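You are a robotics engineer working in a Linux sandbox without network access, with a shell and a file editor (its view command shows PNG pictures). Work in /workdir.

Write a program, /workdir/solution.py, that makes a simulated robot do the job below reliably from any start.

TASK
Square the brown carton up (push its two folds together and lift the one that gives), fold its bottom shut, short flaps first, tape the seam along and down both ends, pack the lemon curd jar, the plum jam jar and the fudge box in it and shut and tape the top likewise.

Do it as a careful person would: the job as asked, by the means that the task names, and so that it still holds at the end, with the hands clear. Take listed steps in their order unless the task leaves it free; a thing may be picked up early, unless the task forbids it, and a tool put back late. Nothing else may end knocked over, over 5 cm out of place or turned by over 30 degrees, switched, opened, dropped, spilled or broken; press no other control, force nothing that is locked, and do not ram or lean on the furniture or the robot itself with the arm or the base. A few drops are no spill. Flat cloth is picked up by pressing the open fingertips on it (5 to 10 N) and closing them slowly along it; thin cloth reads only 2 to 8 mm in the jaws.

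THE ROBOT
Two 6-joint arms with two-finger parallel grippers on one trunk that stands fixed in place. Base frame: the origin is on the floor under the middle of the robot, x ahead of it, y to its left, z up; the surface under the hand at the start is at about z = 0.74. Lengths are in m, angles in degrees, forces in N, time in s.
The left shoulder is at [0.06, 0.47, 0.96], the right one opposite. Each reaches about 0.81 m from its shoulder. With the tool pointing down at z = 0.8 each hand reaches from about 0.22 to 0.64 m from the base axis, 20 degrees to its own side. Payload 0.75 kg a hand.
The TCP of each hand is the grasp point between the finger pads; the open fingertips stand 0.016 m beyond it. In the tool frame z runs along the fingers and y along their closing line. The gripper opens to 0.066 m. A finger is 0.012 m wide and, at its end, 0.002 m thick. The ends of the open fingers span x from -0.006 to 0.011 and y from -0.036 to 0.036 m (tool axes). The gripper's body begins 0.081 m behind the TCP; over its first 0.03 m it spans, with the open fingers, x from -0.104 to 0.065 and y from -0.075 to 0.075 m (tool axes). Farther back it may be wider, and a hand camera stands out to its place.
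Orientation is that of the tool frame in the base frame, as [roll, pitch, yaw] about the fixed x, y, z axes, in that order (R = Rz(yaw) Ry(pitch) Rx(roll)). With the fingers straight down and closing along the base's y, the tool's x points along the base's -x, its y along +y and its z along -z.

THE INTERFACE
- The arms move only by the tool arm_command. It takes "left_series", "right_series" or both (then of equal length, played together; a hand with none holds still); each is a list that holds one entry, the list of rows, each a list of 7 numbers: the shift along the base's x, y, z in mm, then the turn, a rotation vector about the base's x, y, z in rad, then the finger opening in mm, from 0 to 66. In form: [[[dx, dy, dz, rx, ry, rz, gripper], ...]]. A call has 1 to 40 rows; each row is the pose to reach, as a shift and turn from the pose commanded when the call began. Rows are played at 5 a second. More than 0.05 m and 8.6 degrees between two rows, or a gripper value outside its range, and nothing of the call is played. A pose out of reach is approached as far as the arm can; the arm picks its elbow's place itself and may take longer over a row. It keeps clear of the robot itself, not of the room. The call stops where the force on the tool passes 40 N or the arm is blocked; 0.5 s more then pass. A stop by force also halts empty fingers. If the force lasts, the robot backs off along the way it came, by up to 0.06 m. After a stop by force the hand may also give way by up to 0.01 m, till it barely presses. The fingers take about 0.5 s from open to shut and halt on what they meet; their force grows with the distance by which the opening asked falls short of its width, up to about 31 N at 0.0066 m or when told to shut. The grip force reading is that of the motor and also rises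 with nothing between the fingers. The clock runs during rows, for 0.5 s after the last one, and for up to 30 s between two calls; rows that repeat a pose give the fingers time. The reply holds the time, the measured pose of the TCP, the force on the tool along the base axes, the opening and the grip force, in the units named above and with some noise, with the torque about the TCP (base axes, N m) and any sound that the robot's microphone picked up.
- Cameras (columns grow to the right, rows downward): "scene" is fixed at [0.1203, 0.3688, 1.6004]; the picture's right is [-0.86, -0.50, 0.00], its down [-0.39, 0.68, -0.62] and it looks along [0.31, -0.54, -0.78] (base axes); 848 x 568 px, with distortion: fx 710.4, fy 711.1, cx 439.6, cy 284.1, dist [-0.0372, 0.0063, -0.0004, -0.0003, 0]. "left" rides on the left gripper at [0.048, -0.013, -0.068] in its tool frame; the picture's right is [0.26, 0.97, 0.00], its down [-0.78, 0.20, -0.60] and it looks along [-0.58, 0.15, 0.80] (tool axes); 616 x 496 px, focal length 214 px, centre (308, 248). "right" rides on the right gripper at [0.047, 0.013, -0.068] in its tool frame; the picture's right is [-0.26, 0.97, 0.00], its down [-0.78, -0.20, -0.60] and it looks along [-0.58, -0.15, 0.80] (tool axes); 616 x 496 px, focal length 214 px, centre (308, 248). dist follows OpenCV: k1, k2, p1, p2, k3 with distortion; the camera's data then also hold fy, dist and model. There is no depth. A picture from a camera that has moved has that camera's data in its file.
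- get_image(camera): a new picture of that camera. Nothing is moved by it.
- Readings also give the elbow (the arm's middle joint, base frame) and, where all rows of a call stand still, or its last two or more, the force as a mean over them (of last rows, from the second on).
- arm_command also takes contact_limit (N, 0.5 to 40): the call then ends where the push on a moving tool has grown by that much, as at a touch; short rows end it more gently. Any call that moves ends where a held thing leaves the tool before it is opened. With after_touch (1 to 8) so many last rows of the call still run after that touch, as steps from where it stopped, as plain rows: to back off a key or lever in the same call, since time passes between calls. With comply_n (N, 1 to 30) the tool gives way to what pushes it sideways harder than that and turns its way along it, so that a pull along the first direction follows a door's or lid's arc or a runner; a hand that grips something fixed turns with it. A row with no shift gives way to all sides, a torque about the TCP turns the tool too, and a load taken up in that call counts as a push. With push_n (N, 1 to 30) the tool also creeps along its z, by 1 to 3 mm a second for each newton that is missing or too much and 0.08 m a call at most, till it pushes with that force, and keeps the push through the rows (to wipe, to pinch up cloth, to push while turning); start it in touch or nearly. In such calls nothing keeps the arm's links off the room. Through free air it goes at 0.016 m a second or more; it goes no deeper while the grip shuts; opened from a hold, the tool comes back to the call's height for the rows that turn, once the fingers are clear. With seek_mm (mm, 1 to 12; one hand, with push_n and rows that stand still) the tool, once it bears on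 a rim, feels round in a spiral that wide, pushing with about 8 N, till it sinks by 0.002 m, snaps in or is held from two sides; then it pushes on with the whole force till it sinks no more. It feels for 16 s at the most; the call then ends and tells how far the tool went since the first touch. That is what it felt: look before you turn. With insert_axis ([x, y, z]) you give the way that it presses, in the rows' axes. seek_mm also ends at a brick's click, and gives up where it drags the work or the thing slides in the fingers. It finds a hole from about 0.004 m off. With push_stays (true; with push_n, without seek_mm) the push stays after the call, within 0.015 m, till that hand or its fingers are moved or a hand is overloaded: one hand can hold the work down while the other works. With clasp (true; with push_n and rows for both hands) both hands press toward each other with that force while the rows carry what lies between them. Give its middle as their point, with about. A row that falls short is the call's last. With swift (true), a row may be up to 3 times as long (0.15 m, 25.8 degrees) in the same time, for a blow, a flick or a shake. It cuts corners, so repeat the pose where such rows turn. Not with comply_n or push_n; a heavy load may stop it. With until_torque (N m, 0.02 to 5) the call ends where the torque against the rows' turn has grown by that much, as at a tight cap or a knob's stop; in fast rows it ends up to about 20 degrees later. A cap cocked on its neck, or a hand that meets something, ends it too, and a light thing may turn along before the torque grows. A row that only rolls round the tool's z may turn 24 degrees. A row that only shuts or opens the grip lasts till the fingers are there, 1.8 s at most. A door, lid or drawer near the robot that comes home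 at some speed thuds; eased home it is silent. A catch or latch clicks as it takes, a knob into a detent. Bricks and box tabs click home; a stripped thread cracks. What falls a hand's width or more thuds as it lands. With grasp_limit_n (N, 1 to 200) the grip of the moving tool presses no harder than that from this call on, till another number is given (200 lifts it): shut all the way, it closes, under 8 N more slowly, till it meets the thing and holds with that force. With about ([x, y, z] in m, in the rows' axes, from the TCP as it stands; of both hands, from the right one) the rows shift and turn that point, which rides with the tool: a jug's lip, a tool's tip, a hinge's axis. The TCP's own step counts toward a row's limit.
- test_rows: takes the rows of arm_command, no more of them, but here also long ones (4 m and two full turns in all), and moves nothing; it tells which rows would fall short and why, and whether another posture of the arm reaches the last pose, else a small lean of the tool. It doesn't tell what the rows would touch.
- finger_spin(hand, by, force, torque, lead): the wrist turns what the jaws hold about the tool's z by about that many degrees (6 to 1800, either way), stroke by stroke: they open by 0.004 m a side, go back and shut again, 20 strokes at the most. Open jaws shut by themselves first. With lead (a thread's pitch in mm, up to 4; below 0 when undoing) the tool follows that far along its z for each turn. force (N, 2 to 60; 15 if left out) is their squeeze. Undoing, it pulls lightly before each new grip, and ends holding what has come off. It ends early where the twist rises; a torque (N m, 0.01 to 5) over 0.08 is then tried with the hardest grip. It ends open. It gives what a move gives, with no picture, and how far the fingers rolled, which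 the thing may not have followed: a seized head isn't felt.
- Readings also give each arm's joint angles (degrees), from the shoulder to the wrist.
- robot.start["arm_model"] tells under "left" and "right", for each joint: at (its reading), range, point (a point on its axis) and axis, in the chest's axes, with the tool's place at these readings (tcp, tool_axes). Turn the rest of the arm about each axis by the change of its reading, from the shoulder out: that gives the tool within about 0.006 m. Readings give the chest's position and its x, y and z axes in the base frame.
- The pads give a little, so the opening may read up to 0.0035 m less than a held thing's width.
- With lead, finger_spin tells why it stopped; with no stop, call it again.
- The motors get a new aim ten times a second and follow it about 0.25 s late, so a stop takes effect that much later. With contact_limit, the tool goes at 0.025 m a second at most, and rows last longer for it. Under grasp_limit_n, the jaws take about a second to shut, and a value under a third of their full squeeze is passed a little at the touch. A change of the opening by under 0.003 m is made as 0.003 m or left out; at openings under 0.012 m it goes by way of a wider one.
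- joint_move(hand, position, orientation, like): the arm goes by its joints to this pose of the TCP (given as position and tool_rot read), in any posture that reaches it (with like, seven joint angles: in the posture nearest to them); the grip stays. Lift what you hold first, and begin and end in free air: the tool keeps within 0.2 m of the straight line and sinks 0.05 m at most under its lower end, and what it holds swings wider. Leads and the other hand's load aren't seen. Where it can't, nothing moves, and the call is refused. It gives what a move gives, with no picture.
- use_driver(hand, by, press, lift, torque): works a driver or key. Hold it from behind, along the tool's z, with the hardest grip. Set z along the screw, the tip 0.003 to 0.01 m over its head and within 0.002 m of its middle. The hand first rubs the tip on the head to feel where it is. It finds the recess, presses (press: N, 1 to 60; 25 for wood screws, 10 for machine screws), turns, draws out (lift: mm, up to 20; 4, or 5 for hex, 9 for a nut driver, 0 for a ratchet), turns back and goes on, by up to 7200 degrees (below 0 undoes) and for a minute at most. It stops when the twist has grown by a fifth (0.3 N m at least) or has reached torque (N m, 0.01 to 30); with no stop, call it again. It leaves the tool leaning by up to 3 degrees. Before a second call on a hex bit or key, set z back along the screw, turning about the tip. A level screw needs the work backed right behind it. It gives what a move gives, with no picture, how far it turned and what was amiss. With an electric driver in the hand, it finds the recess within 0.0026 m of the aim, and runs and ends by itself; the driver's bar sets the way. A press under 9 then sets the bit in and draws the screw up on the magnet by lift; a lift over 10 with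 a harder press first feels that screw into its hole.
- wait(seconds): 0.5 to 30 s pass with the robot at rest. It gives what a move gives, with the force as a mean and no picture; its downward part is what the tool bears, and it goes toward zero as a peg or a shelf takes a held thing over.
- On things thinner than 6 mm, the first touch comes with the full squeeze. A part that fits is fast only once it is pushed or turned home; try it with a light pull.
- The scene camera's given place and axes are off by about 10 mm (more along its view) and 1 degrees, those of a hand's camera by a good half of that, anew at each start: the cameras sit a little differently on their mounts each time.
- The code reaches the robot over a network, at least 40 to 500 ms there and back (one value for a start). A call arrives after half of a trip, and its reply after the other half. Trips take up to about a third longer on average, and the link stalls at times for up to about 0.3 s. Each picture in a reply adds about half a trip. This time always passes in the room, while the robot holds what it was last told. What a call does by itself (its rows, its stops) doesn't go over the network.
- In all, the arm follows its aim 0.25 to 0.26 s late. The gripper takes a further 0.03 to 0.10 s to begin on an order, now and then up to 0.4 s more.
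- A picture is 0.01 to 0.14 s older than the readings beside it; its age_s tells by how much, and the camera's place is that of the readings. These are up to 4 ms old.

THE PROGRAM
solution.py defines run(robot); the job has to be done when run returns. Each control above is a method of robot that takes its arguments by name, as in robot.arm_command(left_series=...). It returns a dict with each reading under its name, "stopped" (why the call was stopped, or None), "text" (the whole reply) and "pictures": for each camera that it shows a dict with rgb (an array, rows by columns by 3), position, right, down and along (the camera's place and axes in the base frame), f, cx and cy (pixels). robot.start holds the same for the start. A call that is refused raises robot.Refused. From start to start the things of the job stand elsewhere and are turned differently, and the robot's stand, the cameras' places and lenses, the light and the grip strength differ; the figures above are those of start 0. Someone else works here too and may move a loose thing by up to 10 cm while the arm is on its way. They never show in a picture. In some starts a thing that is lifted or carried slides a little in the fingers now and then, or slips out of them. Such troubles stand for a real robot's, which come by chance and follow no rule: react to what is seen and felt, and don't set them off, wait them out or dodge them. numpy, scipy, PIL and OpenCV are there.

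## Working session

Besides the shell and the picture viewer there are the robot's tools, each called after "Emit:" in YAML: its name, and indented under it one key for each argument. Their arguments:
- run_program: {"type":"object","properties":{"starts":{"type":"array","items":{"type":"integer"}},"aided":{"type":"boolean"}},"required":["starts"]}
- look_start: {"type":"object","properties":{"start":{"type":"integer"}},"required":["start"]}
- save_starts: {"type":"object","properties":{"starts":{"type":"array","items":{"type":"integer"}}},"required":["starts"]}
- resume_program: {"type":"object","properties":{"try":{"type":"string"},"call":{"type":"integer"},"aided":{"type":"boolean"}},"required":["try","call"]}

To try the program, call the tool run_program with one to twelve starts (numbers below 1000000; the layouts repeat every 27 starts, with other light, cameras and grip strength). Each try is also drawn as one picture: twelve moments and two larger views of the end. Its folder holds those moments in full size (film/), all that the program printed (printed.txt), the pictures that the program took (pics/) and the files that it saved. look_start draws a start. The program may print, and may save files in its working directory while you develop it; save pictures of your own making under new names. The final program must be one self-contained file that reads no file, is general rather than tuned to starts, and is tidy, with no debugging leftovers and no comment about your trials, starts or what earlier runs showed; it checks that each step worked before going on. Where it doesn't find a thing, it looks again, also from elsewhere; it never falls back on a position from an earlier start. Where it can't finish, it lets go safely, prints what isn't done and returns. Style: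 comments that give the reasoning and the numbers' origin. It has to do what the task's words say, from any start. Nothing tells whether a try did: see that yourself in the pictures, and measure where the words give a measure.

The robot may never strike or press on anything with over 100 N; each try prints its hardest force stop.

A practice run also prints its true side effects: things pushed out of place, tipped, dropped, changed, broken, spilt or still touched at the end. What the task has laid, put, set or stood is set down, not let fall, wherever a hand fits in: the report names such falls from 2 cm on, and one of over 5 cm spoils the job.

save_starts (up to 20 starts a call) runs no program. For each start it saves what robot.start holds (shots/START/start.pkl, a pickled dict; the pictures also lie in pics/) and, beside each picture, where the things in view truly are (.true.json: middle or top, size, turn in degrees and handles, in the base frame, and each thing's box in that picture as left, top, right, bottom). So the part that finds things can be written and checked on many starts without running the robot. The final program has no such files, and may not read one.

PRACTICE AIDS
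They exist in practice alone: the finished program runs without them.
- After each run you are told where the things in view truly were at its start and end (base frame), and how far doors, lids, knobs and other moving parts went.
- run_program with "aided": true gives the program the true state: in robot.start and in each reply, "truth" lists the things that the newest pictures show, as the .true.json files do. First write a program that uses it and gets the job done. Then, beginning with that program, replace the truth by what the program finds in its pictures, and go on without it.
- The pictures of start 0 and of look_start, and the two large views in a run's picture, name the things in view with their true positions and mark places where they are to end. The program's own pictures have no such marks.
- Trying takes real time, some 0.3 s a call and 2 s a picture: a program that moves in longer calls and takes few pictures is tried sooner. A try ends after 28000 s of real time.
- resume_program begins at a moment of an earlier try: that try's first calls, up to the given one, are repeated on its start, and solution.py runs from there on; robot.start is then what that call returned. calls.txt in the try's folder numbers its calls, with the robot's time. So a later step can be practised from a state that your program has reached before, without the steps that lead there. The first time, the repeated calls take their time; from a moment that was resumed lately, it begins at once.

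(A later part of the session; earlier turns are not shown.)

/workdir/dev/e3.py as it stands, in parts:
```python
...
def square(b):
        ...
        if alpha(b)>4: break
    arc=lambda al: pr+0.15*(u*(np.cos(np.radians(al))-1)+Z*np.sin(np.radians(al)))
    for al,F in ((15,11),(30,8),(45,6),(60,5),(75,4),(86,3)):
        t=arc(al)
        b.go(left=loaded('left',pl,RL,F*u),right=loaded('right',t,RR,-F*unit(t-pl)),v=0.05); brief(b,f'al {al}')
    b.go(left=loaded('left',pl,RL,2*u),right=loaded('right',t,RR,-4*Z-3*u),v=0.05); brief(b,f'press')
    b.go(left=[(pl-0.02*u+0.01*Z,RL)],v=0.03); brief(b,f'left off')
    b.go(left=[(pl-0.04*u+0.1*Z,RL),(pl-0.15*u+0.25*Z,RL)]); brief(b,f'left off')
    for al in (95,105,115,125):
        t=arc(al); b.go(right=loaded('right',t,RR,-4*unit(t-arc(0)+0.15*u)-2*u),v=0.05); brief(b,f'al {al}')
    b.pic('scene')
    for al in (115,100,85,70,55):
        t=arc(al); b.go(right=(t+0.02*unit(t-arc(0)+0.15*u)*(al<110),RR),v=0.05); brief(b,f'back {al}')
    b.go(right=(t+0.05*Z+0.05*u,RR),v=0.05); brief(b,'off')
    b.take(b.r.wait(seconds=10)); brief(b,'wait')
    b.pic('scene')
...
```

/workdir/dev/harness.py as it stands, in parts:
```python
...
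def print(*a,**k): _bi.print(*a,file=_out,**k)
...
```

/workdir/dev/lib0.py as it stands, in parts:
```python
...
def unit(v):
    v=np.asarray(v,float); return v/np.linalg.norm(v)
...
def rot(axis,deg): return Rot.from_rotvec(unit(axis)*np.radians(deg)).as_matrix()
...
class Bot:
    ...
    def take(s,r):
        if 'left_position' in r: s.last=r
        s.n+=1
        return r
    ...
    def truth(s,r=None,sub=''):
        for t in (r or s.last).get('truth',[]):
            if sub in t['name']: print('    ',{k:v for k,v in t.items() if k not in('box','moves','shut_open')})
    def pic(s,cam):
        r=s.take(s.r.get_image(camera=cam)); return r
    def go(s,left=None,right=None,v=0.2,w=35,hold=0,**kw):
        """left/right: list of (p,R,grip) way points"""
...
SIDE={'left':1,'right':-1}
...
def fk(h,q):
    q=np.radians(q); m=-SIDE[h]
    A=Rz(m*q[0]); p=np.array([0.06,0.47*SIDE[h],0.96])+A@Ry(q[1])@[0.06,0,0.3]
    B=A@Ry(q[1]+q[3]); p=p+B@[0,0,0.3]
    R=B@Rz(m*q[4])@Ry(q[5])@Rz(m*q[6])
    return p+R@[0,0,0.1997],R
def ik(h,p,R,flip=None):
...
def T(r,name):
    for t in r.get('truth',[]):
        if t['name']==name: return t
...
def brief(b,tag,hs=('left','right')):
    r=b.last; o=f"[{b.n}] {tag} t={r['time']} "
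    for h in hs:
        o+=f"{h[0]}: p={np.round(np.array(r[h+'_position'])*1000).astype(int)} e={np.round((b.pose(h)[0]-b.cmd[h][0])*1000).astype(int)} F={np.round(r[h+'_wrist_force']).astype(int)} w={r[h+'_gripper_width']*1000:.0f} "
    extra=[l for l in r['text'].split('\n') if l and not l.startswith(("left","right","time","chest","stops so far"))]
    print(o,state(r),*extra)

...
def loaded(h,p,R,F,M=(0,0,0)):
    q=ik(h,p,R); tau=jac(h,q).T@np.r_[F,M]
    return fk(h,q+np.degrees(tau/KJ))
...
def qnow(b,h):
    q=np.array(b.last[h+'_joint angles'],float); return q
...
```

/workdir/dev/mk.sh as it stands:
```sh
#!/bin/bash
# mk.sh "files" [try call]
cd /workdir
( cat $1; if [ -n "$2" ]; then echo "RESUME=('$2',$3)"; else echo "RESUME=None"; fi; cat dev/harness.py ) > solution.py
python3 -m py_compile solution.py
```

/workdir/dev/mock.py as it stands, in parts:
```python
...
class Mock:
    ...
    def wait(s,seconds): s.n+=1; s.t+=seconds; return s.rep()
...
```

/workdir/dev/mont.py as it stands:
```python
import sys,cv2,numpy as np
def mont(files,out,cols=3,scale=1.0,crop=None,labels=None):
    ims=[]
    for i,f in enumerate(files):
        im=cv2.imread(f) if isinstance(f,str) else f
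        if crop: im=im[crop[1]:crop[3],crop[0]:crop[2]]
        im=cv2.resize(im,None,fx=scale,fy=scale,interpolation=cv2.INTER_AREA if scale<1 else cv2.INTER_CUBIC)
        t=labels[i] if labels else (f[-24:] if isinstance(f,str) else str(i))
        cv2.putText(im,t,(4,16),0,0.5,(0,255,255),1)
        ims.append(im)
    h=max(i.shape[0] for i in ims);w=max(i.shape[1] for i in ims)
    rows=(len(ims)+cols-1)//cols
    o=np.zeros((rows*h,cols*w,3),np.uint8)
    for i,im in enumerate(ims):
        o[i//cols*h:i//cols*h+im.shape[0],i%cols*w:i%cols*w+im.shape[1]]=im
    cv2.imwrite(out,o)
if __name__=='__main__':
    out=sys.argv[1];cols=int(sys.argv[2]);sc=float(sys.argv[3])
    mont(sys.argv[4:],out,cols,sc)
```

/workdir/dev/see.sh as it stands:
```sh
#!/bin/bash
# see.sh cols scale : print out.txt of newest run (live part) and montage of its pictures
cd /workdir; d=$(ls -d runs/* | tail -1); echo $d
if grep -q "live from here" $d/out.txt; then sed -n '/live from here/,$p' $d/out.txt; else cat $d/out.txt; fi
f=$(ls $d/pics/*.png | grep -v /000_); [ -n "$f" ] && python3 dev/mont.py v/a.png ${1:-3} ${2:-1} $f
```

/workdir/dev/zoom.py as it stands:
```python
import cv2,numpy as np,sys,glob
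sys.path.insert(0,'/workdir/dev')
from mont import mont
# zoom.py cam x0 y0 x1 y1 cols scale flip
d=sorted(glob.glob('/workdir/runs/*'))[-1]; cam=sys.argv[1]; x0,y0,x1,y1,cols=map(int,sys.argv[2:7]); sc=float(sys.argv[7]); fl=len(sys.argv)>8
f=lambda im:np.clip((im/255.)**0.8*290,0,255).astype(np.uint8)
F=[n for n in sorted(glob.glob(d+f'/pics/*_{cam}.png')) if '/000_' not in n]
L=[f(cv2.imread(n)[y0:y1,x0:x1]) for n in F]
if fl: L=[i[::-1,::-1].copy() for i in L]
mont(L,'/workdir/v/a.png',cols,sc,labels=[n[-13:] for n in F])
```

```bash
cd /workdir; dev/see.sh 3 0.9 | cut -c1-220; python3 dev/zoom.py left 180 100 440 280 4 1.8 f
```

```text
runs/016_start24
======== live from here
[12] upright t=32.0 e=[ 1. -0. -9.] er=[-0.  3.  0.] F=[ 8.  2. -2.] M=[-0.02, 0.32, 0.1] w=21.8 ff=19.9 roller est [ 450. -271.  833.] true [ 451. -308.  822.] slip [-4. -8.  1.] CAL [ 0.0471 -0.0124  0.0416] [ -3.0325 
[14] over 10 t=35.0 e=[-2. -1. -1.] er=[-0.  1.  1.] F=[-0. -0. -0.] M=[-0.05, 0.2, 0.14] w=21.8 ff=20.0 roller est [ 378. -107.  800.] true [ 378. -104.  799.] slip [1. 0. 1.] C[0.366, -0.131, 0.742] yaw-92.0 tilt0 lw=2
[15] press 10 t=38.0 e=[ 1.  5. 17.] er=[2. 1. 0.] F=[-0.  2. 11.] M=[-0.1, 0.17, 0.03] w=21.9 ff=20.0 roller est [384. -93. 763.] true [ 378. -100.  762.] slip [ 0. -3. -0.] C[0.366, -0.131, 0.742] yaw-92.0 tilt0 lw=2 
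[17] along 10 t=40.5 e=[ 8.  2. 15.] er=[ 1. -2.  1.] F=[ 5.  2. 10.] M=[-0.07, -0.34, 0.19] w=21.8 ff=20.4 roller est [348. -98. 761.] true [ 349. -107.  762.] slip [ 0. -3.  1.] C[0.366, -0.131, 0.742] yaw-92.0 tilt0 l
[18] up 10 t=42.5 e=[ -1.  -2. -17.] er=[-1.  3.  0.] F=[ 2.  2. -8.] M=[0.18, 0.08, -0.15] w=21.8 ff=19.5 roller est [ 323. -113.  784.] true [ 326. -123.  786.] slip [ 2. -4.  2.] C[0.366, -0.131, 0.742] yaw-92.0 tilt0
[20] over 45 t=45.1 e=[-2.  1. -8.] er=[-1.  3.  1.] F=[ 3.  6. -6.] M=[0.01, 0.31, 0.07] w=21.8 ff=20.6 roller est [ 374. -106.  787.] true [364. -90. 799.] slip [0. 1. 1.] C[0.366, -0.131, 0.742] yaw-92.0 tilt0 lw=2 
[21] press 45 t=48.1 e=[-1.  1.  7.] er=[-1. -0.  2.] F=[1. 1. 5.] M=[-0.15, -0.03, 0.0] w=21.8 ff=20.0 roller est [ 385. -103.  753.] true [371. -85. 763.] slip [-1.  2.  1.] C[0.366, -0.131, 0.742] yaw-92.0 tilt0 lw=2 
[23] along 45 t=50.5 e=[2. 1. 1.] er=[-2. -1.  2.] F=[ 2.  6. -3.] M=[-0.07, -0.35, 0.17] w=21.9 ff=20.0 roller est [ 339. -105.  748.] true [327. -85. 763.] slip [0. 2. 2.] C[0.366, -0.131, 0.742] yaw-92.0 tilt0 lw=2 
[24] up 45 t=52.5 e=[ -1.  -6. -13.] er=[-2.  3.  0.] F=[-1.  2. -8.] M=[0.05, 0.2, -0.08] w=21.8 ff=19.9 roller est [ 326. -116.  784.] true [316. -98. 797.] slip [1. 2. 1.] C[0.366, -0.131, 0.742] yaw-92.0 tilt0 lw=2 
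[26] over 62 t=54.4 e=[ 1. -1.  1.] er=[-0.  2.  0.] F=[-0.  1. -0.] M=[-0.03, 0.4, -0.02] w=21.8 ff=19.8 roller est [ 381. -107.  795.] true [359. -78. 805.] slip [ 2.  4. -1.] C[0.366, -0.131, 0.742] yaw-92.0 tilt0 lw=
[27] press 62 t=57.4 e=[ 0. -1.  6.] er=[-2. -1.  2.] F=[-1. -0.  5.] M=[-0.16, -0.25, -0.01] w=21.8 ff=19.5 roller est [ 387. -104.  754.] true [361. -74. 761.] slip [ 1.  4. -1.] C[0.366, -0.131, 0.742] yaw-92.0 tilt0 
[29] along 62 t=59.8 e=[ 1. -0.  5.] er=[-2. -1.  2.] F=[1. 2. 1.] M=[-0.06, -0.33, 0.17] w=21.9 ff=20.1 roller est [ 338. -104.  753.] true [313. -72. 762.] slip [2. 5. 0.] C[0.366, -0.131, 0.742] yaw-92.0 tilt0 lw=2 
[30] up 62 t=61.8 e=[ 1. -6. -9.] er=[-2.  2.  0.] F=[  0.   2. -12.] M=[0.14, 0.21, 0.01] w=21.8 ff=19.7 roller est [ 331. -113.  787.] true [309. -82. 798.] slip [ 2.  5. -0.] C[0.366, -0.131, 0.742] yaw-92.0 tilt0 lw=
[32] over 45 t=64.5 e=[ -3.  -5. -15.] er=[-2.  3.  0.] F=[-1.  3. -9.] M=[0.05, 0.17, -0.02] w=21.8 ff=20.1 roller est [ 373. -115.  781.] true [363. -97. 791.] slip [0. 2. 1.] C[0.366, -0.131, 0.742] yaw-92.0 tilt0 lw=
[33] press 45 t=67.5 e=[-0.  2.  6.] er=[-1. -0.  2.] F=[0. 1. 4.] M=[-0.09, -0.07, 0.05] w=21.8 ff=20.0 roller est [ 386. -101.  753.] true [370. -82. 762.] slip [-0.  2.  0.] C[0.366, -0.131, 0.742] yaw-92.0 tilt0 lw=2
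[35] along 45 t=69.8 e=[-2. -1.  5.] er=[-1. -1.  2.] F=[-5. -3.  3.] M=[0.06, -0.43, -0.03] w=21.8 ff=20.1 roller est [ 435. -105.  752.] true [424. -89. 762.] slip [-0.  1.  1.] C[0.366, -0.131, 0.742] yaw-92.0 tilt0 l
[36] up 45 t=71.9 e=[ -4.  -4. -17.] er=[-2.  4.  1.] F=[  1.   2. -10.] M=[0.14, 0.16, 0.02] w=21.8 ff=20.0 roller est [ 421. -113.  777.] true [ 410. -102.  786.] slip [-1.  1.  0.] C[0.366, -0.131, 0.742] yaw-92.0 til
[38] over -30 t=73.6 e=[-193.   -5.    5.] er=[ -1. -68.   0.] F=[-2. -4. -4.] M=[0.19, 0.24, 0.05] w=21.8 ff=20.1 roller est [ 422. -113.  778.] true [ 415. -103.  787.] slip [-0.  0.  1.] C[0.366, -0.131, 0.742] yaw-92
[39] press -30 t=76.7 e=[-190.    3.   24.] er=[  1. -72.   2.] F=[0. 0. 7.] M=[-0.15, -0.44, 0.08] w=22.1 ff=20.4 roller est [ 439. -100.  750.] true [431. -92. 761.] slip [-1. -1.  2.] C[0.366, -0.131, 0.742] yaw-92.0 
[41] along -30 t=79.0 e=[-194.    2.   21.] er=[  1. -72.   3.] F=[-4. -2.  4.] M=[0.2, -0.61, 0.06] w=22.6 ff=21.0 roller est [ 485. -101.  747.] true [485. -91. 762.] slip [-1. -1.  5.] C[0.366, -0.131, 0.742] yaw-92.0
[42] up -30 t=81.3 e=[-193.   -3.   -6.] er=[ -1. -67.   1.] F=[ 3.  2. -7.] M=[0.18, 0.36, 0.13] w=21.8 ff=19.8 roller est [ 470. -113.  766.] true [ 464. -105.  773.] slip [-0. -0.  1.] C[0.366, -0.131, 0.742] yaw-92.0
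```

View /workdir/v/a.png

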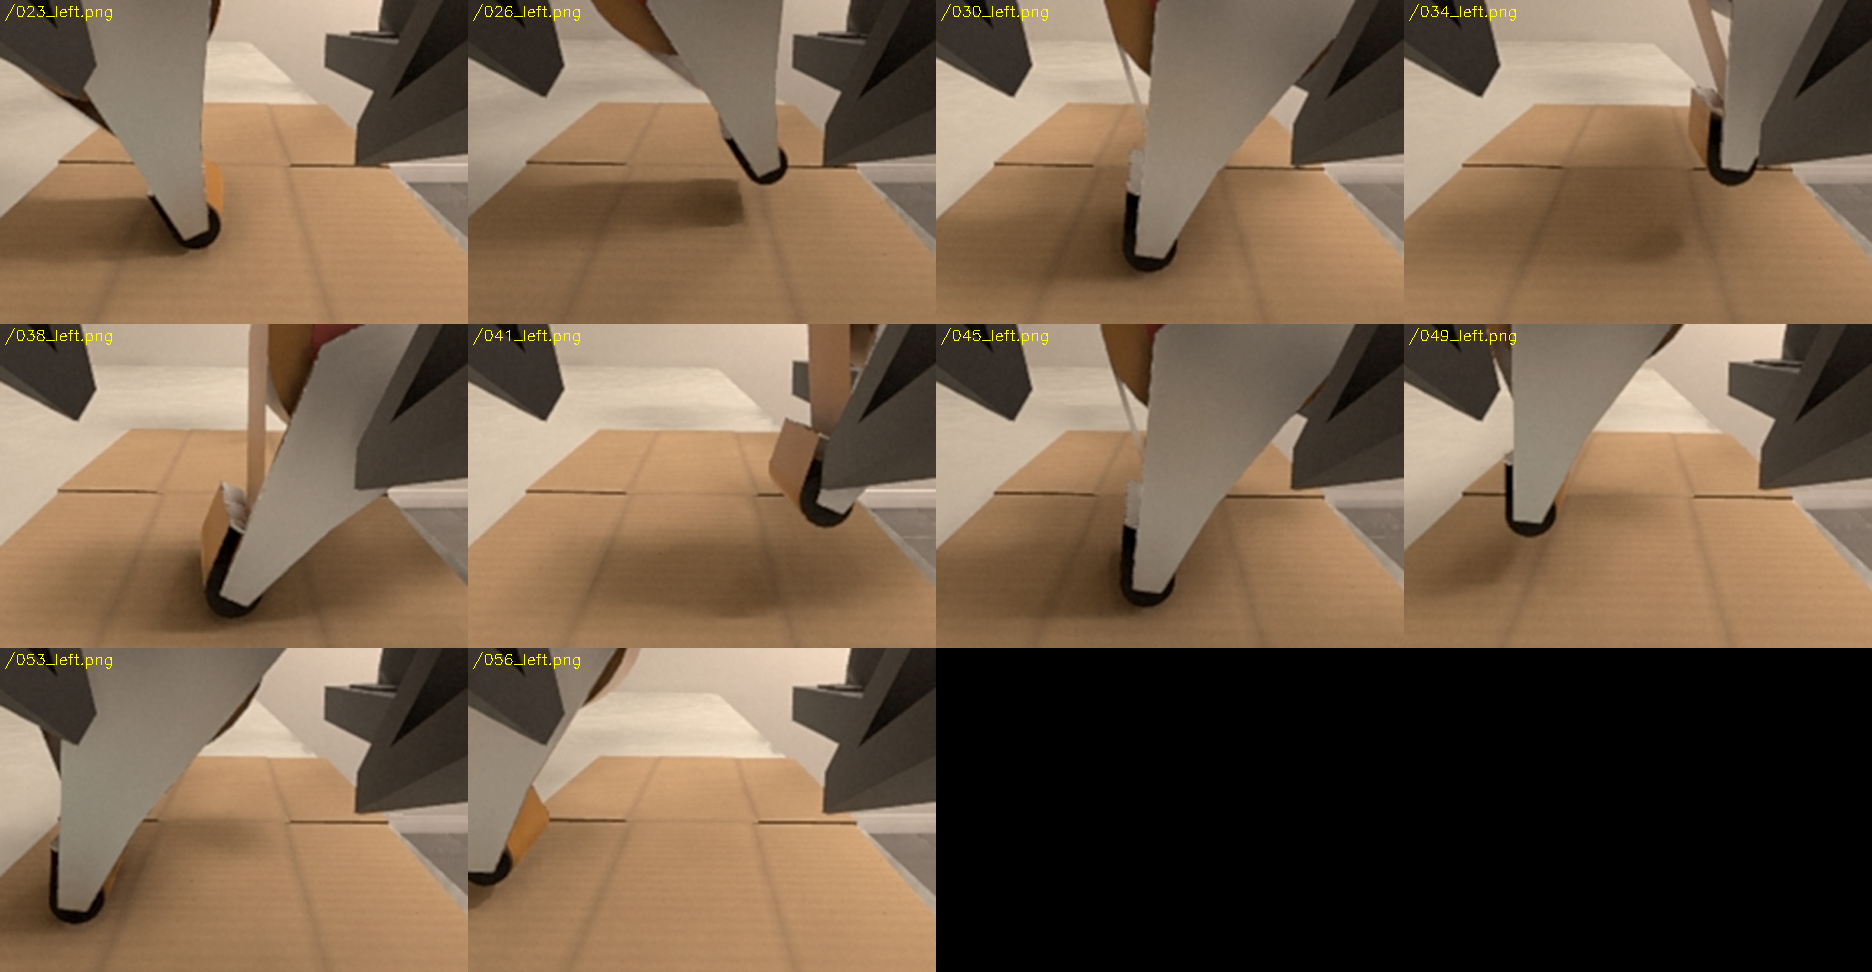

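```bash
cd /workdir; python3 - <<'E'
s=open('dev/e3.py').read()
i=s.index("    for al in (95,105,115,125):")
s=s[:i]+'''    for al in (95,105):
        t=arc(al); b.go(right=loaded('right',t,RR,-4*unit(t-arc(0)+0.15*u)-2*u),v=0.05); brief(b,f'al {al}')
    for al in (115,125,135,143,150):
        t=arc(al); b.go(right=loaded('right',t,RR,-7*Z-1.5*u),v=0.05); brief(b,f'al {al}')
    b.pic('scene')
    b.go(right=[(arc(al)+0.01*Z,RR) for al in (135,120,105,90)]+[(arc(80)+0.03*Z,RR),(arc(70)+0.1*Z,RR)],v=0.05); brief(b,'off')
    b.pic('scene')
def run(robot):
    b=Bot(robot); square(b)
'''
open('dev/e3.py','w').write(s)
E
./dev/mk.sh "dev/lib0.py dev/e3.py" 010_start11 22
```

```text
(no output)
```

Emit:
resume_program:
  try: "010_start11"
  call: 22
  aided: true

```text
start 11: the program ran to its end; ended at 41 s after 8 calls; force stops 1, the hardest at 40 N; side effects: none; picture: runs/017_start11/film.png
truly, at the start (base frame, m): brown carton middle [0.494, -0.057, 0.742], turned -88.0 degrees; lemon curd jar middle [0.336, 0.157, 0.772], turned 67.0 degrees; brown carton inside top [0.452, -0.058, 0.818], turned -88.0 degrees; plum jam jar middle [0.69, 0.217, 0.772], turned 40.0 degrees; fudge box middle [0.558, 0.223, 0.757], turned 90.0 degrees; brown carton left bottom flap middle [0.411, -0.029, 0.748], turned to 0.0 degrees (shut 90.0, open 0.0); brown carton front bottom flap middle [0.408, -0.06, 0.742], turned to 0.0 degrees (shut 90.0, open 0.0); brown carton back bottom flap middle [0.413, -0.209, 0.751], turned to 0.0 degrees (shut 90.0, open 0.0); brown carton left wall middle [0.493, -0.027, 0.748], turned to 2.0 degrees (shut 90.0, open 0.0); brown carton right bottom flap middle [0.418, -0.239, 0.744], turned to -0.0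 degrees (shut 90.0, open 0.0); brown carton back wall middle [0.499, -0.207, 0.751], turned to 178.0 degrees (shut 90.0, open 0.0); brown carton left top flap middle [0.576, -0.024, 0.748], turned to 0.0 degrees (shut 90.0, open 0.0); brown carton right wall middle [0.5, -0.237, 0.744], turned to 2.0 degrees (shut 90.0, open 0.0); brown carton front top flap middle [0.581, -0.054, 0.742], turned to 0.0 degrees (shut 90.0, open 0.0); brown carton back top flap middle [0.586, -0.204, 0.751], turned to 0.0 degrees (shut 90.0, open 0.0)
truly, at the end (base frame, m): brown carton middle [0.5, -0.053, 0.742], turned -88.0 degrees; lemon curd jar middle [0.336, 0.157, 0.772], turned 67.0 degrees; brown carton inside top [0.458, -0.054, 0.818], turned -88.0 degrees; plum jam jar middle [0.69, 0.217, 0.772], turned 40.0 degrees; fudge box middle [0.558, 0.223, 0.757], turned 90.0 degrees; brown carton right wall middle [0.504, -0.162, 0.819], turned to 88.3 degrees (shut 90.0, open 0.0); brown carton back wall middle [0.5, -0.057, 0.895], turned to 91.7 degrees (shut 90.0, open 0.0); brown carton right bottom flap middle [0.421, -0.165, 0.818], turned to -0.0 degrees (shut 90.0, open 0.0); brown carton right top flap middle [0.586, -0.159, 0.818], turned to -0.0 degrees (shut 90.0, open 0.0); brown carton back bottom flap middle [0.414, -0.06, 0.895], turned to 0.0 degrees (shut 90.0, open 0.0); brown carton back top flap middle [0.586, -0.054, 0.895], turned to 0.0 degrees (shut 90.0, open 0.0); brown carton left wall middle [0.496, 0.052, 0.819], turned to 88.3 degrees (shut 90.0, open 0.0); brown carton left bottom flap middle [0.414, 0.049, 0.819], turned to 0.0 degrees (shut 90.0, open 0.0); brown carton left top flap middle [0.579, 0.055, 0.819], turned to 0.0 degrees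 (shut 90.0, open 0.0); brown carton front bottom flap middle [0.414, -0.056, 0.742], turned to 0.1 degrees (shut 90.0, open 0.0); red tape gun middle [0.549, -0.487, 0.769], turned -13.0 degrees
truly, parts that move: brown carton left bottom flap turns from 90 (shut) to 0 (open) degrees: 0 at the start, 0 to 0 on the way, 0 at the end; brown carton front bottom flap turns from 90 (shut) to 0 (open) degrees: 0 at the start, 0 to 0.1 on the way, 0.1 at the end; brown carton back bottom flap turns from 90 (shut) to 0 (open) degrees: 0 at the start, 0 to 0 on the way, 0 at the end; brown carton left wall turns from 90 (shut) to 0 (open) degrees: 2 at the start, 2 to 135.1 on the way, 88.3 at the end; brown carton right bottom flap turns from 90 (shut) to 0 (open) degrees: -0 at the start, -0 to -0 on the way, -0 at the end; brown carton back wall turns from 90 (shut) to 0 (open) degrees: 178 at the start, 45 to 178 on the way, 91.7 at the end; brown carton left top flap turns from 90 (shut) to 0 (open) degrees: 0 at the start, 0 to 0 on the way, 0 at the end; brown carton right wall turns from 90 (shut) to 0 (open) degrees: 2 at the start, 2 to 135.1 on the way, 88.3 at the end
```

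```bash
cd /workdir; dev/see.sh 2 1 | cut -c1-260
```

```text
runs/017_start11
======== live from here
[22] al 105 t=28.5 l: p=[487 210 989] e=[ -1   0 -13] F=[ 1  0 -3] w=0 r: p=[ 496 -137  908] e=[ 0 -1 11] F=[-6 -2  7] w=0  C[0.491, -0.058, 0.742] yaw-89.0 tilt0 lw=104 
[23] al 115 t=30.0 l: p=[487 210 990] e=[  0   0 -13] F=[ 1 -2 -4] w=0 r: p=[ 483 -101  892] e=[-8 11 13] F=[-4  0  8] w=0  C[0.491, -0.062, 0.742] yaw-89.0 tilt0 rw=121 lw=121 
[24] al 125 t=31.2 l: p=[487 210 990] e=[  0   0 -12] F=[ 5 -1 -2] w=0 r: p=[487 -92 870] e=[-3 -3  5] F=[-7 -4  6] w=0  C[0.492, -0.082, 0.742] yaw-88.0 tilt0 rw=135 lw=135 
[25] al 135 t=32.4 l: p=[487 210 990] e=[  0   0 -12] F=[ 6 -2 -3] w=0 r: p=[505 -86 869] e=[ 16 -16  21] F=[ -6 -11  17] w=0  C[0.492, -0.076, 0.742] yaw-88.0 tilt0 rw=135 lw=135 
[26] al 143 t=33.6 l: p=[487 210 991] e=[ -1   0 -12] F=[ 4 -1 -2] w=0 r: p=[509 -71 869] e=[ 21 -14  37] F=[-11 -14  26] w=0  C[0.496, -0.061, 0.742] yaw-88.0 tilt0 rw=135 lw=135 
STOP: stopped in row 2 (right hand): the force on the tool passed its limit at 40 N (the readings are from after the stop); the commanded pose is now the measured one
[27] al 150 t=35.0 l: p=[487 210 991] e=[0 0 0] F=[-5  1 -1] w=0 r: p=[514 -59 870] e=[0 0 0] F=[-2 -2  3] w=0  C[0.5, -0.048, 0.742] yaw-88.0 tilt0 rw=135 lw=135  stopped in row 2 (right hand): the force on the tool passed its limit at 40 N (the readings are 
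[29] off t=40.9 l: p=[487 210 991] e=[0 0 0] F=[-3  2 -1] w=0 r: p=[ 503 -225  994] e=[ 0  2 -9] F=[ 0  0 -4] w=0  C[0.5, -0.053, 0.742] yaw-88.0 tilt0 rw=88 lw=88 
```

View /workdir/v/a.png

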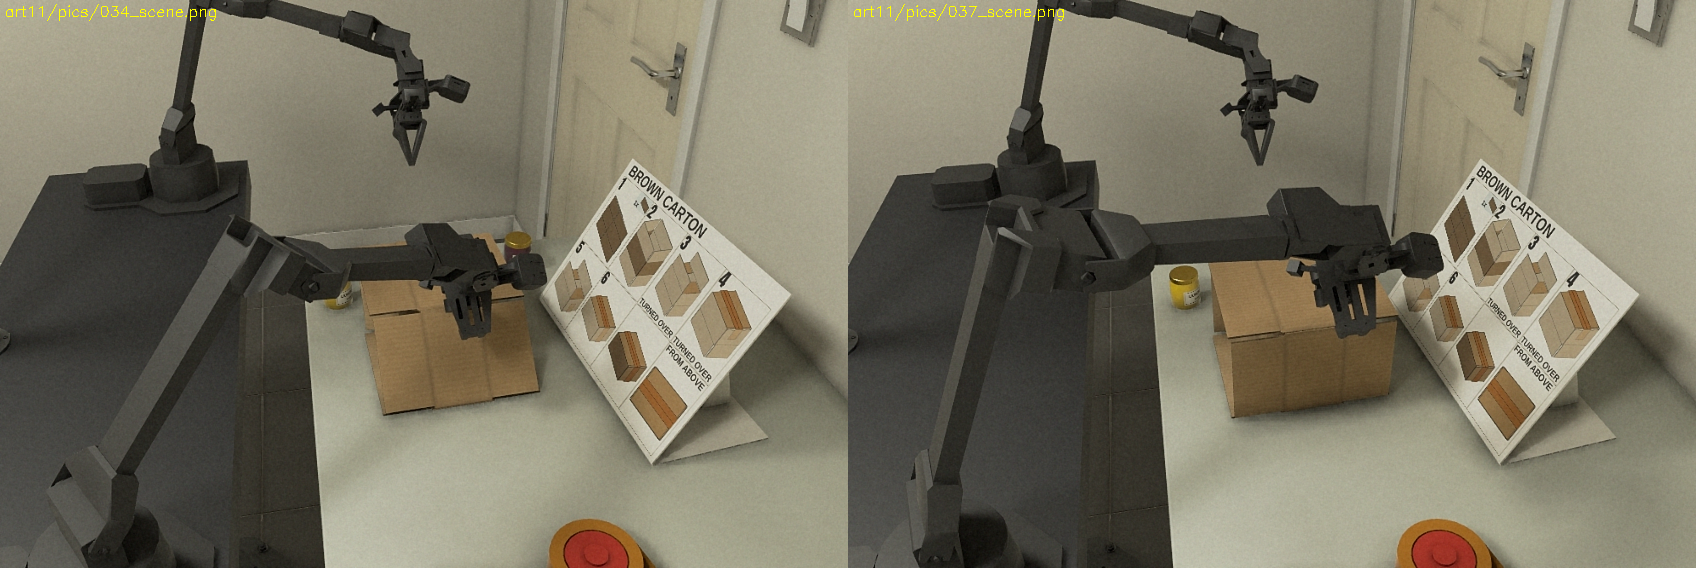

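```bash
cd /workdir; cat >> dev/lib0.py <<'E'
LO=np.array([-175,-104,-1,2,-175,-105,-175]);HI=np.array([175,70,1,178,175,126,175])
def ikn(h,p,R,ref):
    c=[ik(h,p,R,f) for f in (False,True)]
    if c[0] is None: raise RuntimeError(f'{h} out of reach {p}')
    return min(c,key=lambda q:np.abs(q-ref).sum()+1000*((q<LO)|(q>HI)).any())
def jgo(b,left=None,right=None,grip=None,**kw):
    W={}
    Q={h:(ikn(h,*b.cmd[h],qnow(b,h)),t if len(t)==7 else ikn(h,t[0],t[1],qnow(b,h))) for h,t in (('left',left),('right',right)) if t is not None}
    n=max(int(np.abs(a-c).max()/5)+1 for a,c in Q.values())
    for h,(a,c) in Q.items():
        t=left if h=='left' else right
        W[h]=[fk(h,a+(c-a)*(i+1)/n)+((t[2],) if len(t)==3 else ()) for i in range(n)]
    return b.go(**W,w=42.9,v=0.245,**kw)
def carton(b):
    """centre, u, n from truth"""
    C=T(b.last,'brown carton'); print('   carton',{k:C[k] for k in('centre','yaw','tilt')})
    return C
E
sed -i 's/^def run(robot):/def run0(robot):/' dev/e3.py
cat > dev/e6.py <<'E'
def clasp_pose(c,u,m,half,tilt,gap=0):
    """tools on the end walls; m: carton axis along which tool +x lies; tilt toward m"""
    out={}
    for h in SIDE:
        d=u*SIDE[h]; b_=np.radians(tilt)
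        z=d*np.cos(b_)+m*np.sin(b_); x=m*np.cos(b_)-d*np.sin(b_); R=np.column_stack([x,np.cross(z,x),z])
        edge=0.0025-0.0085*np.clip(tilt/8,-1,1)
        out[h]=(c-d*(half+gap)-R@[edge,0,0.016],R)
    return out
def squeeze(P,u,F):
    return {h:loaded(h,*P[h],F*u*SIDE[h]) for h in P}
def flip1(b):
    C=T(b.last,'brown carton'); c=np.array(C['centre']); a=np.radians(C['yaw'])
    u=np.array([np.cos(a),np.sin(a),0]); c[2]=0.74+0.09
    P=clasp_pose(c,u,-Z,0.1085,25,0.02)
    for h in P: print(h,ik(h,*P[h]))
    jgo(b,**{h:(P[h][0]+0.10*Z,P[h][1],45) for h in P}); brief(b,'over')
    b.go(**P); brief(b,'beside')
    P=clasp_pose(c,u,-Z,0.1085,25); b.go(**P,v=0.05); brief(b,'touch')
    b.go(**squeeze(P,u,7),v=0.05); brief(b,'squeeze')
    b.pic('scene')
    c1=np.array([0.40,-0.08,0.74+0.19]); u1=np.array([0,-1.,0])
    b.go(**squeeze(clasp_pose(c1,u1,-Z,0.1085,25),u1,7),v=0.08); brief(b,'lift')
    b.pic('scene')
    W=[squeeze(clasp_pose(c1,u1,rot([0,1,0],a)@-Z,0.1085,25*np.cos(np.radians(a))),u1,7) for a in range(6,91,6)]
    b.go(**{h:[w[h] for w in W] for h in SIDE}); brief(b,'turned')
    b.pic('scene'); m=rot([0,1,0],90)@-Z
    c1[2]=0.74+0.1245+0.01
    b.go(**squeeze(clasp_pose(c1,u1,m,0.1085,0),u1,7),v=0.05); brief(b,'down')
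    c1[2]=0.74+0.1245-0.005
    b.go(**squeeze(clasp_pose(c1,u1,m,0.1085,0),u1,7),v=0.05); brief(b,'down')
    b.go(**clasp_pose(c1,u1,m,0.1085,0,0.02),v=0.05); brief(b,'release')
    b.go(**clasp_pose(c1+0.1*Z,u1,m,0.1085,0,0.05),v=0.1); brief(b,'up')
    b.pic('scene'); b.take(b.r.wait(seconds=0.5)); b.truth(sub='carton')
def run(robot):
    b=Bot(robot); square(b); flip1(b)
E
./dev/mk.sh "dev/lib0.py dev/e3.py dev/e6.py" 017_start11 30; python3 dev/mock.py 11; tail -2 runs/017*/calls.txt
```

```text
mock done 48 calls 62 s
29 40.9 s arm_command
30 41.0 s get_image
```

Emit:
resume_program:
  try: "017_start11"
  call: 30
  aided: true

```text
start 11: the program ran to its end; ended at 64 s after 15 calls; force stops 1, the hardest at 40 N; side effects: none; picture: runs/018_start11/film.png
truly, at the start (base frame, m): brown carton middle [0.494, -0.057, 0.742], turned -88.0 degrees; lemon curd jar middle [0.336, 0.157, 0.772], turned 67.0 degrees; brown carton inside top [0.452, -0.058, 0.818], turned -88.0 degrees; plum jam jar middle [0.69, 0.217, 0.772], turned 40.0 degrees; fudge box middle [0.558, 0.223, 0.757], turned 90.0 degrees; brown carton left bottom flap middle [0.411, -0.029, 0.748], turned to 0.0 degrees (shut 90.0, open 0.0); brown carton front bottom flap middle [0.408, -0.06, 0.742], turned to 0.0 degrees (shut 90.0, open 0.0); brown carton back bottom flap middle [0.413, -0.209, 0.751], turned to 0.0 degrees (shut 90.0, open 0.0); brown carton left wall middle [0.493, -0.027, 0.748], turned to 2.0 degrees (shut 90.0, open 0.0); brown carton right bottom flap middle [0.418, -0.239, 0.744], turned to -0.0 degrees (shut 90.0, open 0.0); brown carton back wall middle [0.499, -0.207, 0.751], turned to 178.0 degrees (shut 90.0, open 0.0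); brown carton left top flap middle [0.576, -0.024, 0.748], turned to 0.0 degrees (shut 90.0, open 0.0); brown carton right wall middle [0.5, -0.237, 0.744], turned to 2.0 degrees (shut 90.0, open 0.0); brown carton front top flap middle [0.581, -0.054, 0.742], turned to 0.0 degrees (shut 90.0, open 0.0); brown carton back top flap middle [0.586, -0.204, 0.751], turned to 0.0 degrees (shut 90.0, open 0.0)
truly, at the end (base frame, m): brown carton middle [0.467, 0.046, 0.742], turned -98.0 degrees; lemon curd jar middle [0.331, 0.169, 0.772], turned 75.0 degrees; brown carton inside top [0.425, 0.051, 0.818], turned -98.0 degrees; plum jam jar middle [0.69, 0.217, 0.772], turned 40.0 degrees; fudge box middle [0.558, 0.223, 0.757], turned 90.0 degrees; brown carton back bottom flap middle [0.37, -0.026, 0.869], turned to 1.5 degrees (shut 90.0, open 0.0); brown carton left bottom flap middle [0.394, 0.12, 0.806], turned to 1.3 degrees (shut 90.0, open 0.0); brown carton back wall middle [0.455, -0.038, 0.87], turned to 124.3 degrees (shut 90.0, open 0.0); brown carton left wall middle [0.476, 0.109, 0.807], turned to 55.7 degrees (shut 90.0, open 0.0); brown carton left top flap middle [0.557, 0.098, 0.807], turned to 0.0 degrees (shut 90.0, open 0.0); brown carton back top flap middle [0.541, -0.05, 0.869], turned to 0.0 degrees (shut 90.0, open 0.0); brown carton right wall middle [0.446, -0.102, 0.805], turned to 55.7 degrees (shut 90.0, open 0.0); brown carton front bottom flap middle [0.381, 0.057, 0.742], turned to 0.3 degrees (shut 90.0, open 0.0); brown carton right bottom flap middle [0.365, -0.09, 0.804], turned to -0.0 degrees (shut 90.0, open 0.0); brown carton right top flap middle [0.528, -0.113, 0.804], turned to -0.0 degrees (shut 90.0, open 0.0); brown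 carton front top flap middle [0.552, 0.034, 0.742], turned to 0.1 degrees (shut 90.0, open 0.0)
truly, parts that move: brown carton left bottom flap turns from 90 (shut) to 0 (open) degrees: 0 at the start, 0 to 1.3 on the way, 1.3 at the end; brown carton front bottom flap turns from 90 (shut) to 0 (open) degrees: 0 at the start, 0 to 0.3 on the way, 0.3 at the end; brown carton back bottom flap turns from 90 (shut) to 0 (open) degrees: 0 at the start, 0 to 1.7 on the way, 1.5 at the end; brown carton left wall turns from 90 (shut) to 0 (open) degrees: 2 at the start, 2 to 135.1 on the way, 55.7 at the end; brown carton right bottom flap turns from 90 (shut) to 0 (open) degrees: -0 at the start, -0 to -0 on the way, -0 at the end; brown carton back wall turns from 90 (shut) to 0 (open) degrees: 178 at the start, 45 to 178 on the way, 124.3 at the end; brown carton left top flap turns from 90 (shut) to 0 (open) degrees: 0 at the start, 0 to 0 on the way, 0 at the end; brown carton right wall turns from 90 (shut) to 0 (open) degrees: 2 at the start, 2 to 135.1 on the way, 55.7 at the end
```

```bash
cd /workdir; dev/see.sh 2 0.8 | cut -c1-260
```

```text
runs/018_start11
======== live from here
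left [  24.6489   45.9143    0.       88.4862   88.7601   54.1177 -127.9879]
right [  11.3579   44.4158    0.       91.7962   78.2463   65.9793 -131.6241]
[31] over t=47.0 l: p=[496  93 936] e=[1 1 5] F=[ 0 -1  2] w=45 r: p=[ 506 -196  939] e=[1 3 8] F=[1 0 2] w=45  C[0.5, -0.053, 0.742] yaw-88.0 tilt0 rw=88 lw=88 
[32] beside t=48.2 l: p=[494  94 835] e=[-1  1  4] F=[-4  3  3] w=45 r: p=[ 503 -196  838] e=[-2  2  7] F=[-3 -1  2] w=45  C[0.5, -0.053, 0.742] yaw-88.0 tilt0 rw=88 lw=88 
[33] touch t=49.2 l: p=[493  76 832] e=[-2  3  1] F=[-6  4  3] w=45 r: p=[ 502 -181  836] e=[-3 -2  4] F=[-7 -3  3] w=45  C[0.5, -0.048, 0.742] yaw-88.0 tilt0 lw=89 rw=89 
[34] squeeze t=50.4 l: p=[494  73 835] e=[15 21 -1] F=[-5  8  4] w=45 r: p=[ 502 -178  836] e=[ 11 -21   2] F=[-6 -6  3] w=45  C[0.499, -0.037, 0.75] yaw-89.0 tilt5 rw=76 lw=76 
[36] lift t=53.1 l: p=[387  33 928] e=[ 1  1 -7] F=[ 7 -5 -4] w=45 r: p=[ 394 -191  937] e=[3 2 3] F=[ 7  2 -3] w=45  C[0.455, -0.009, 0.742] yaw-96.0 tilt0 rw=71 lw=71 
[38] turned t=56.9 l: p=[388  32 926] e=[ 0  0 -5] F=[ 4 -3 -3] w=45 r: p=[ 396 -191  933] e=[2 1 3] F=[ 6  0 -4] w=45  rw=71 lw=71 
[40] down t=58.8 l: p=[387  33 881] e=[-2  1  4] F=[-4  3  5] w=45 r: p=[ 393 -192  883] e=[0 0 8] F=[-4 -3  4] w=45  lbf=1 bbf=2 rw=46 lw=46 
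[41] down t=59.8 l: p=[387  33 866] e=[-1  1  4] F=[-4  4  5] w=45 r: p=[ 392 -193  868] e=[-2  0  8] F=[-5 -3  4] w=45  lbf=1 bbf=2 rw=38 lw=38 
[42] release t=61.1 l: p=[402  62 860] e=[-1 -3  1] F=[ 3 -3  0] w=45 r: p=[ 405 -222  868] e=[2 3 9] F=[1 1 2] w=45  lbf=1 lw=39 bbf=2 rw=39 
[43] up t=62.9 l: p=[403  92 954] e=[ 1 -2 -5] F=[ 5 -3 -5] w=45 r: p=[ 405 -252  962] e=[2 3 2] F=[ 6  1 -5] w=45  bbf=2 lbf=1 lw=56 rw=56 
     {'name': 'brown carton inside', 'top': [0.425, 0.051, 0.818], 'size': [0.198, 0.138], 'yaw': -98.0}
     {'name': 'brown carton back bottom flap', 'centre': [0.37, -0.026, 0.869], 'handles': [[0.336, -0.056, 0.868]], 'axis': [-0.14, -0.99, 0.0], 'pivot': [0.407, -0.031, 0.87], 'now': 1.5}
     {'name': 'brown carton left bottom flap', 'centre': [0.394, 0.12, 0.806], 'handles': [[0.362, 0.11, 0.826]], 'axis': [-0.08, -0.56, 0.83], 'pivot': [0.432, 0.115, 0.807], 'now': 1.3}
     {'name': 'brown carton back wall', 'centre': [0.455, -0.038, 0.87], 'axis': [-0.99, 0.14, 0.0], 'pivot': [0.441, -0.142, 0.868], 'now': 124.3}
     {'name': 'brown carton left wall', 'centre': [0.476, 0.109, 0.807], 'axis': [-0.99, 0.14, 0.0], 'pivot': [0.47, 0.066, 0.868], 'now': 55.7}
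     {'name': 'brown carton left top flap', 'centre': [0.557, 0.098, 0.807], 'handles': [[0.587, 0.094, 0.807]], 'axis': [0.08, 0.56, -0.83], 'pivot': [0.519, 0.103, 0.807], 'now': 0.0}
     {'name': 'brown carton back top flap', 'centre': [0.541, -0.05, 0.869], 'handles': [[0.57, -0.054, 0.869]], 'axis': [0.14, 0.99, 0.0], 'pivot': [0.503, -0.045, 0.87], 'now': 0.0}
     {'name': 'brown carton right wall', 'centre': [0.446, -0.102, 0.805], 'axis': [-0.99, 0.14, 0.0], 'pivot': [0.452, -0.058, 0.743], 'now': 55.7}
     {'name': 'brown carton front bottom flap', 'centre': [0.381, 0.057, 0.742], 'handles': [[0.356, 0.095, 0.742]], 'axis': [0.14, 0.99, 0.0], 'pivot': [0.419, 0.052, 0.742], 'now': 0.3}
     {'name': 'brown carton right bottom flap', 'centre': [0.365, -0.09, 0.804], 'handles': [[0.337, -0.073, 0.785]], 'axis': [0.08, 0.56, -0.83], 'pivot': [0.403, -0.096, 0.804], 'now': -0.0}
     {'name': 'brown carton right top flap', 'centre': [0.528, -0.113, 0.804], 'handles': [[0.558, -0.117, 0.804]], 'axis': [-0.08, -0.56, 0.83], 'pivot': [0.49, -0.108, 0.804], 'now': -0.0}
     {'name': 'brown carton front top flap', 'centre': [0.552, 0.034, 0.742], 'handles': [[0.582, 0.03, 0.742]], 'axis': [-0.14, -0.99, 0.0], 'pivot': [0.514, 0.039, 0.742], 'now': 0.1}
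```

View /workdir/v/a.png

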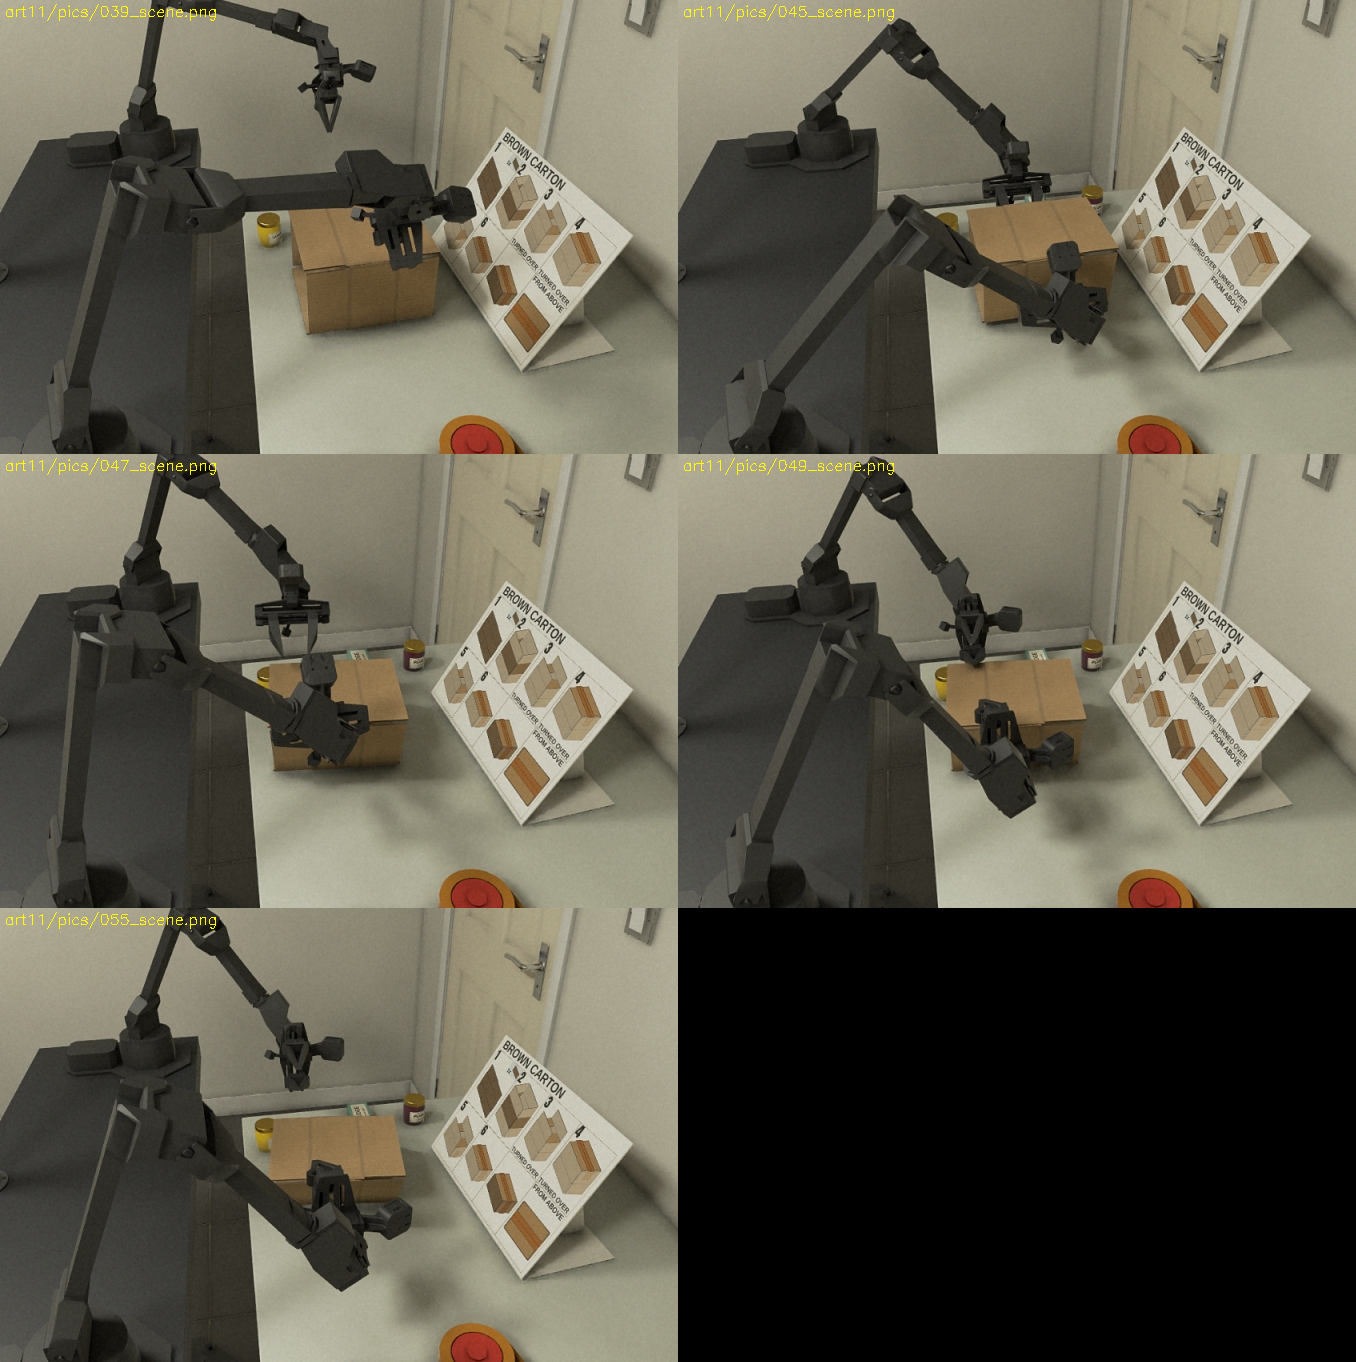

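```bash
cd /workdir; python3 - <<'E'
s=open('dev/e6.py').read()
i=s.index("def flip1")
s=s[:i]+'''def flip1(b):
    C=T(b.last,'brown carton'); c=np.array(C['centre']); a=np.radians(C['yaw'])
    u=np.array([np.cos(a),np.sin(a),0]); c[2]=0.74+0.10; n=np.cross(Z,u); F=6
    P=clasp_pose(c,u,n,0.1085,0,0.02)
    for h in P: print(h,ik(h,*P[h]))
    jgo(b,**{h:(P[h][0]+0.10*Z-0.02*u*SIDE[h],P[h][1],66) for h in P}); brief(b,'over')
    b.go(**P); brief(b,'beside')
    P=clasp_pose(c,u,n,0.1085,0); b.go(**P,v=0.05); brief(b,'touch')
    b.go(**squeeze(P,u,F),v=0.05); brief(b,'squeeze')
    b.pic('scene')
    b.go(**squeeze(clasp_pose(c+0.04*Z,u,n,0.1085,0),u,F),v=0.05); brief(b,'lift')
    c1=np.array([0.40,-0.08,0.74+0.19]); u1=np.array([0,-1.,0]); n=np.cross(Z,u1)
    b.go(**squeeze(clasp_pose(c1,u1,n,0.1085,0),u1,F),v=0.08); brief(b,'lift')
    b.pic('scene')
    W=[squeeze(clasp_pose(c1,u1,rot([0,1,0],a)@n,0.1085,0),u1,F) for a in range(6,91,6)]
    b.go(**{h:[w[h] for w in W] for h in SIDE}); brief(b,'turned')
    b.pic('scene'); m=-Z
    c1[2]=0.74+0.1245+0.01
    b.go(**squeeze(clasp_pose(c1,u1,m,0.1085,0),u1,F),v=0.05); brief(b,'down')
    c1[2]=0.74+0.1245-0.005
    b.go(**squeeze(clasp_pose(c1,u1,m,0.1085,0),u1,F),v=0.05); brief(b,'down')
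    b.go(**clasp_pose(c1,u1,m,0.1085,0,0.02),v=0.05); brief(b,'release')
    b.go(**clasp_pose(c1+0.1*Z,u1,m,0.1085,0,0.05),v=0.1); brief(b,'up')
    b.pic('scene'); b.take(b.r.wait(seconds=0.5))
def run(robot):
    b=Bot(robot); square(b); flip1(b); b.truth(sub='wall')
'''
open('dev/e6.py','w').write(s)
E
./dev/mk.sh "dev/lib0.py dev/e3.py dev/e6.py" 017_start11 30; python3 dev/mock.py 11
```

```text
mock done 49 calls 63 sMOCK call 42 left {'q7 limit'} [ 35.  36.   0. 106. 118.  70. 213.]
MOCK call 42 right {'q7 limit'} [ 13.  29.   0. 121. 100.  85. 209.]
MOCK call 44 left {'q7 limit'} [ 35.  44.   0. 104. 120.  73. 207.]
MOCK call 44 right {'q7 limit'} [ 13.  39.   0. 119. 100.  86. 201.]
MOCK call 45 left {'q7 limit'} [ 35.  46.   0. 103. 120.  74. 205.]
MOCK call 45 right {'q7 limit'} [ 13.  42.   0. 118. 100.  86. 200.]
solution.py:62: UserWarning: Gimbal lock detected. Setting third angle to zero since it is not possible to uniquely determine all angles.
  r=s.take(s.r.arm_command(**args,**kw))
MOCK call 46 left {'q7 limit'} [ 31.  46.   0. 106. 118.  76. 204.]
MOCK call 46 right {'q7 limit'} [  8.  41.   0. 119.  97.  87. 199.]
MOCK call 47 left {'q7 limit'} [ 27.  28.   0. 113. 112.  73. 216.]
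MOCK call 47 right {'q7 limit'} [  3.  23.   0. 123.  92.  89. 214.]
```

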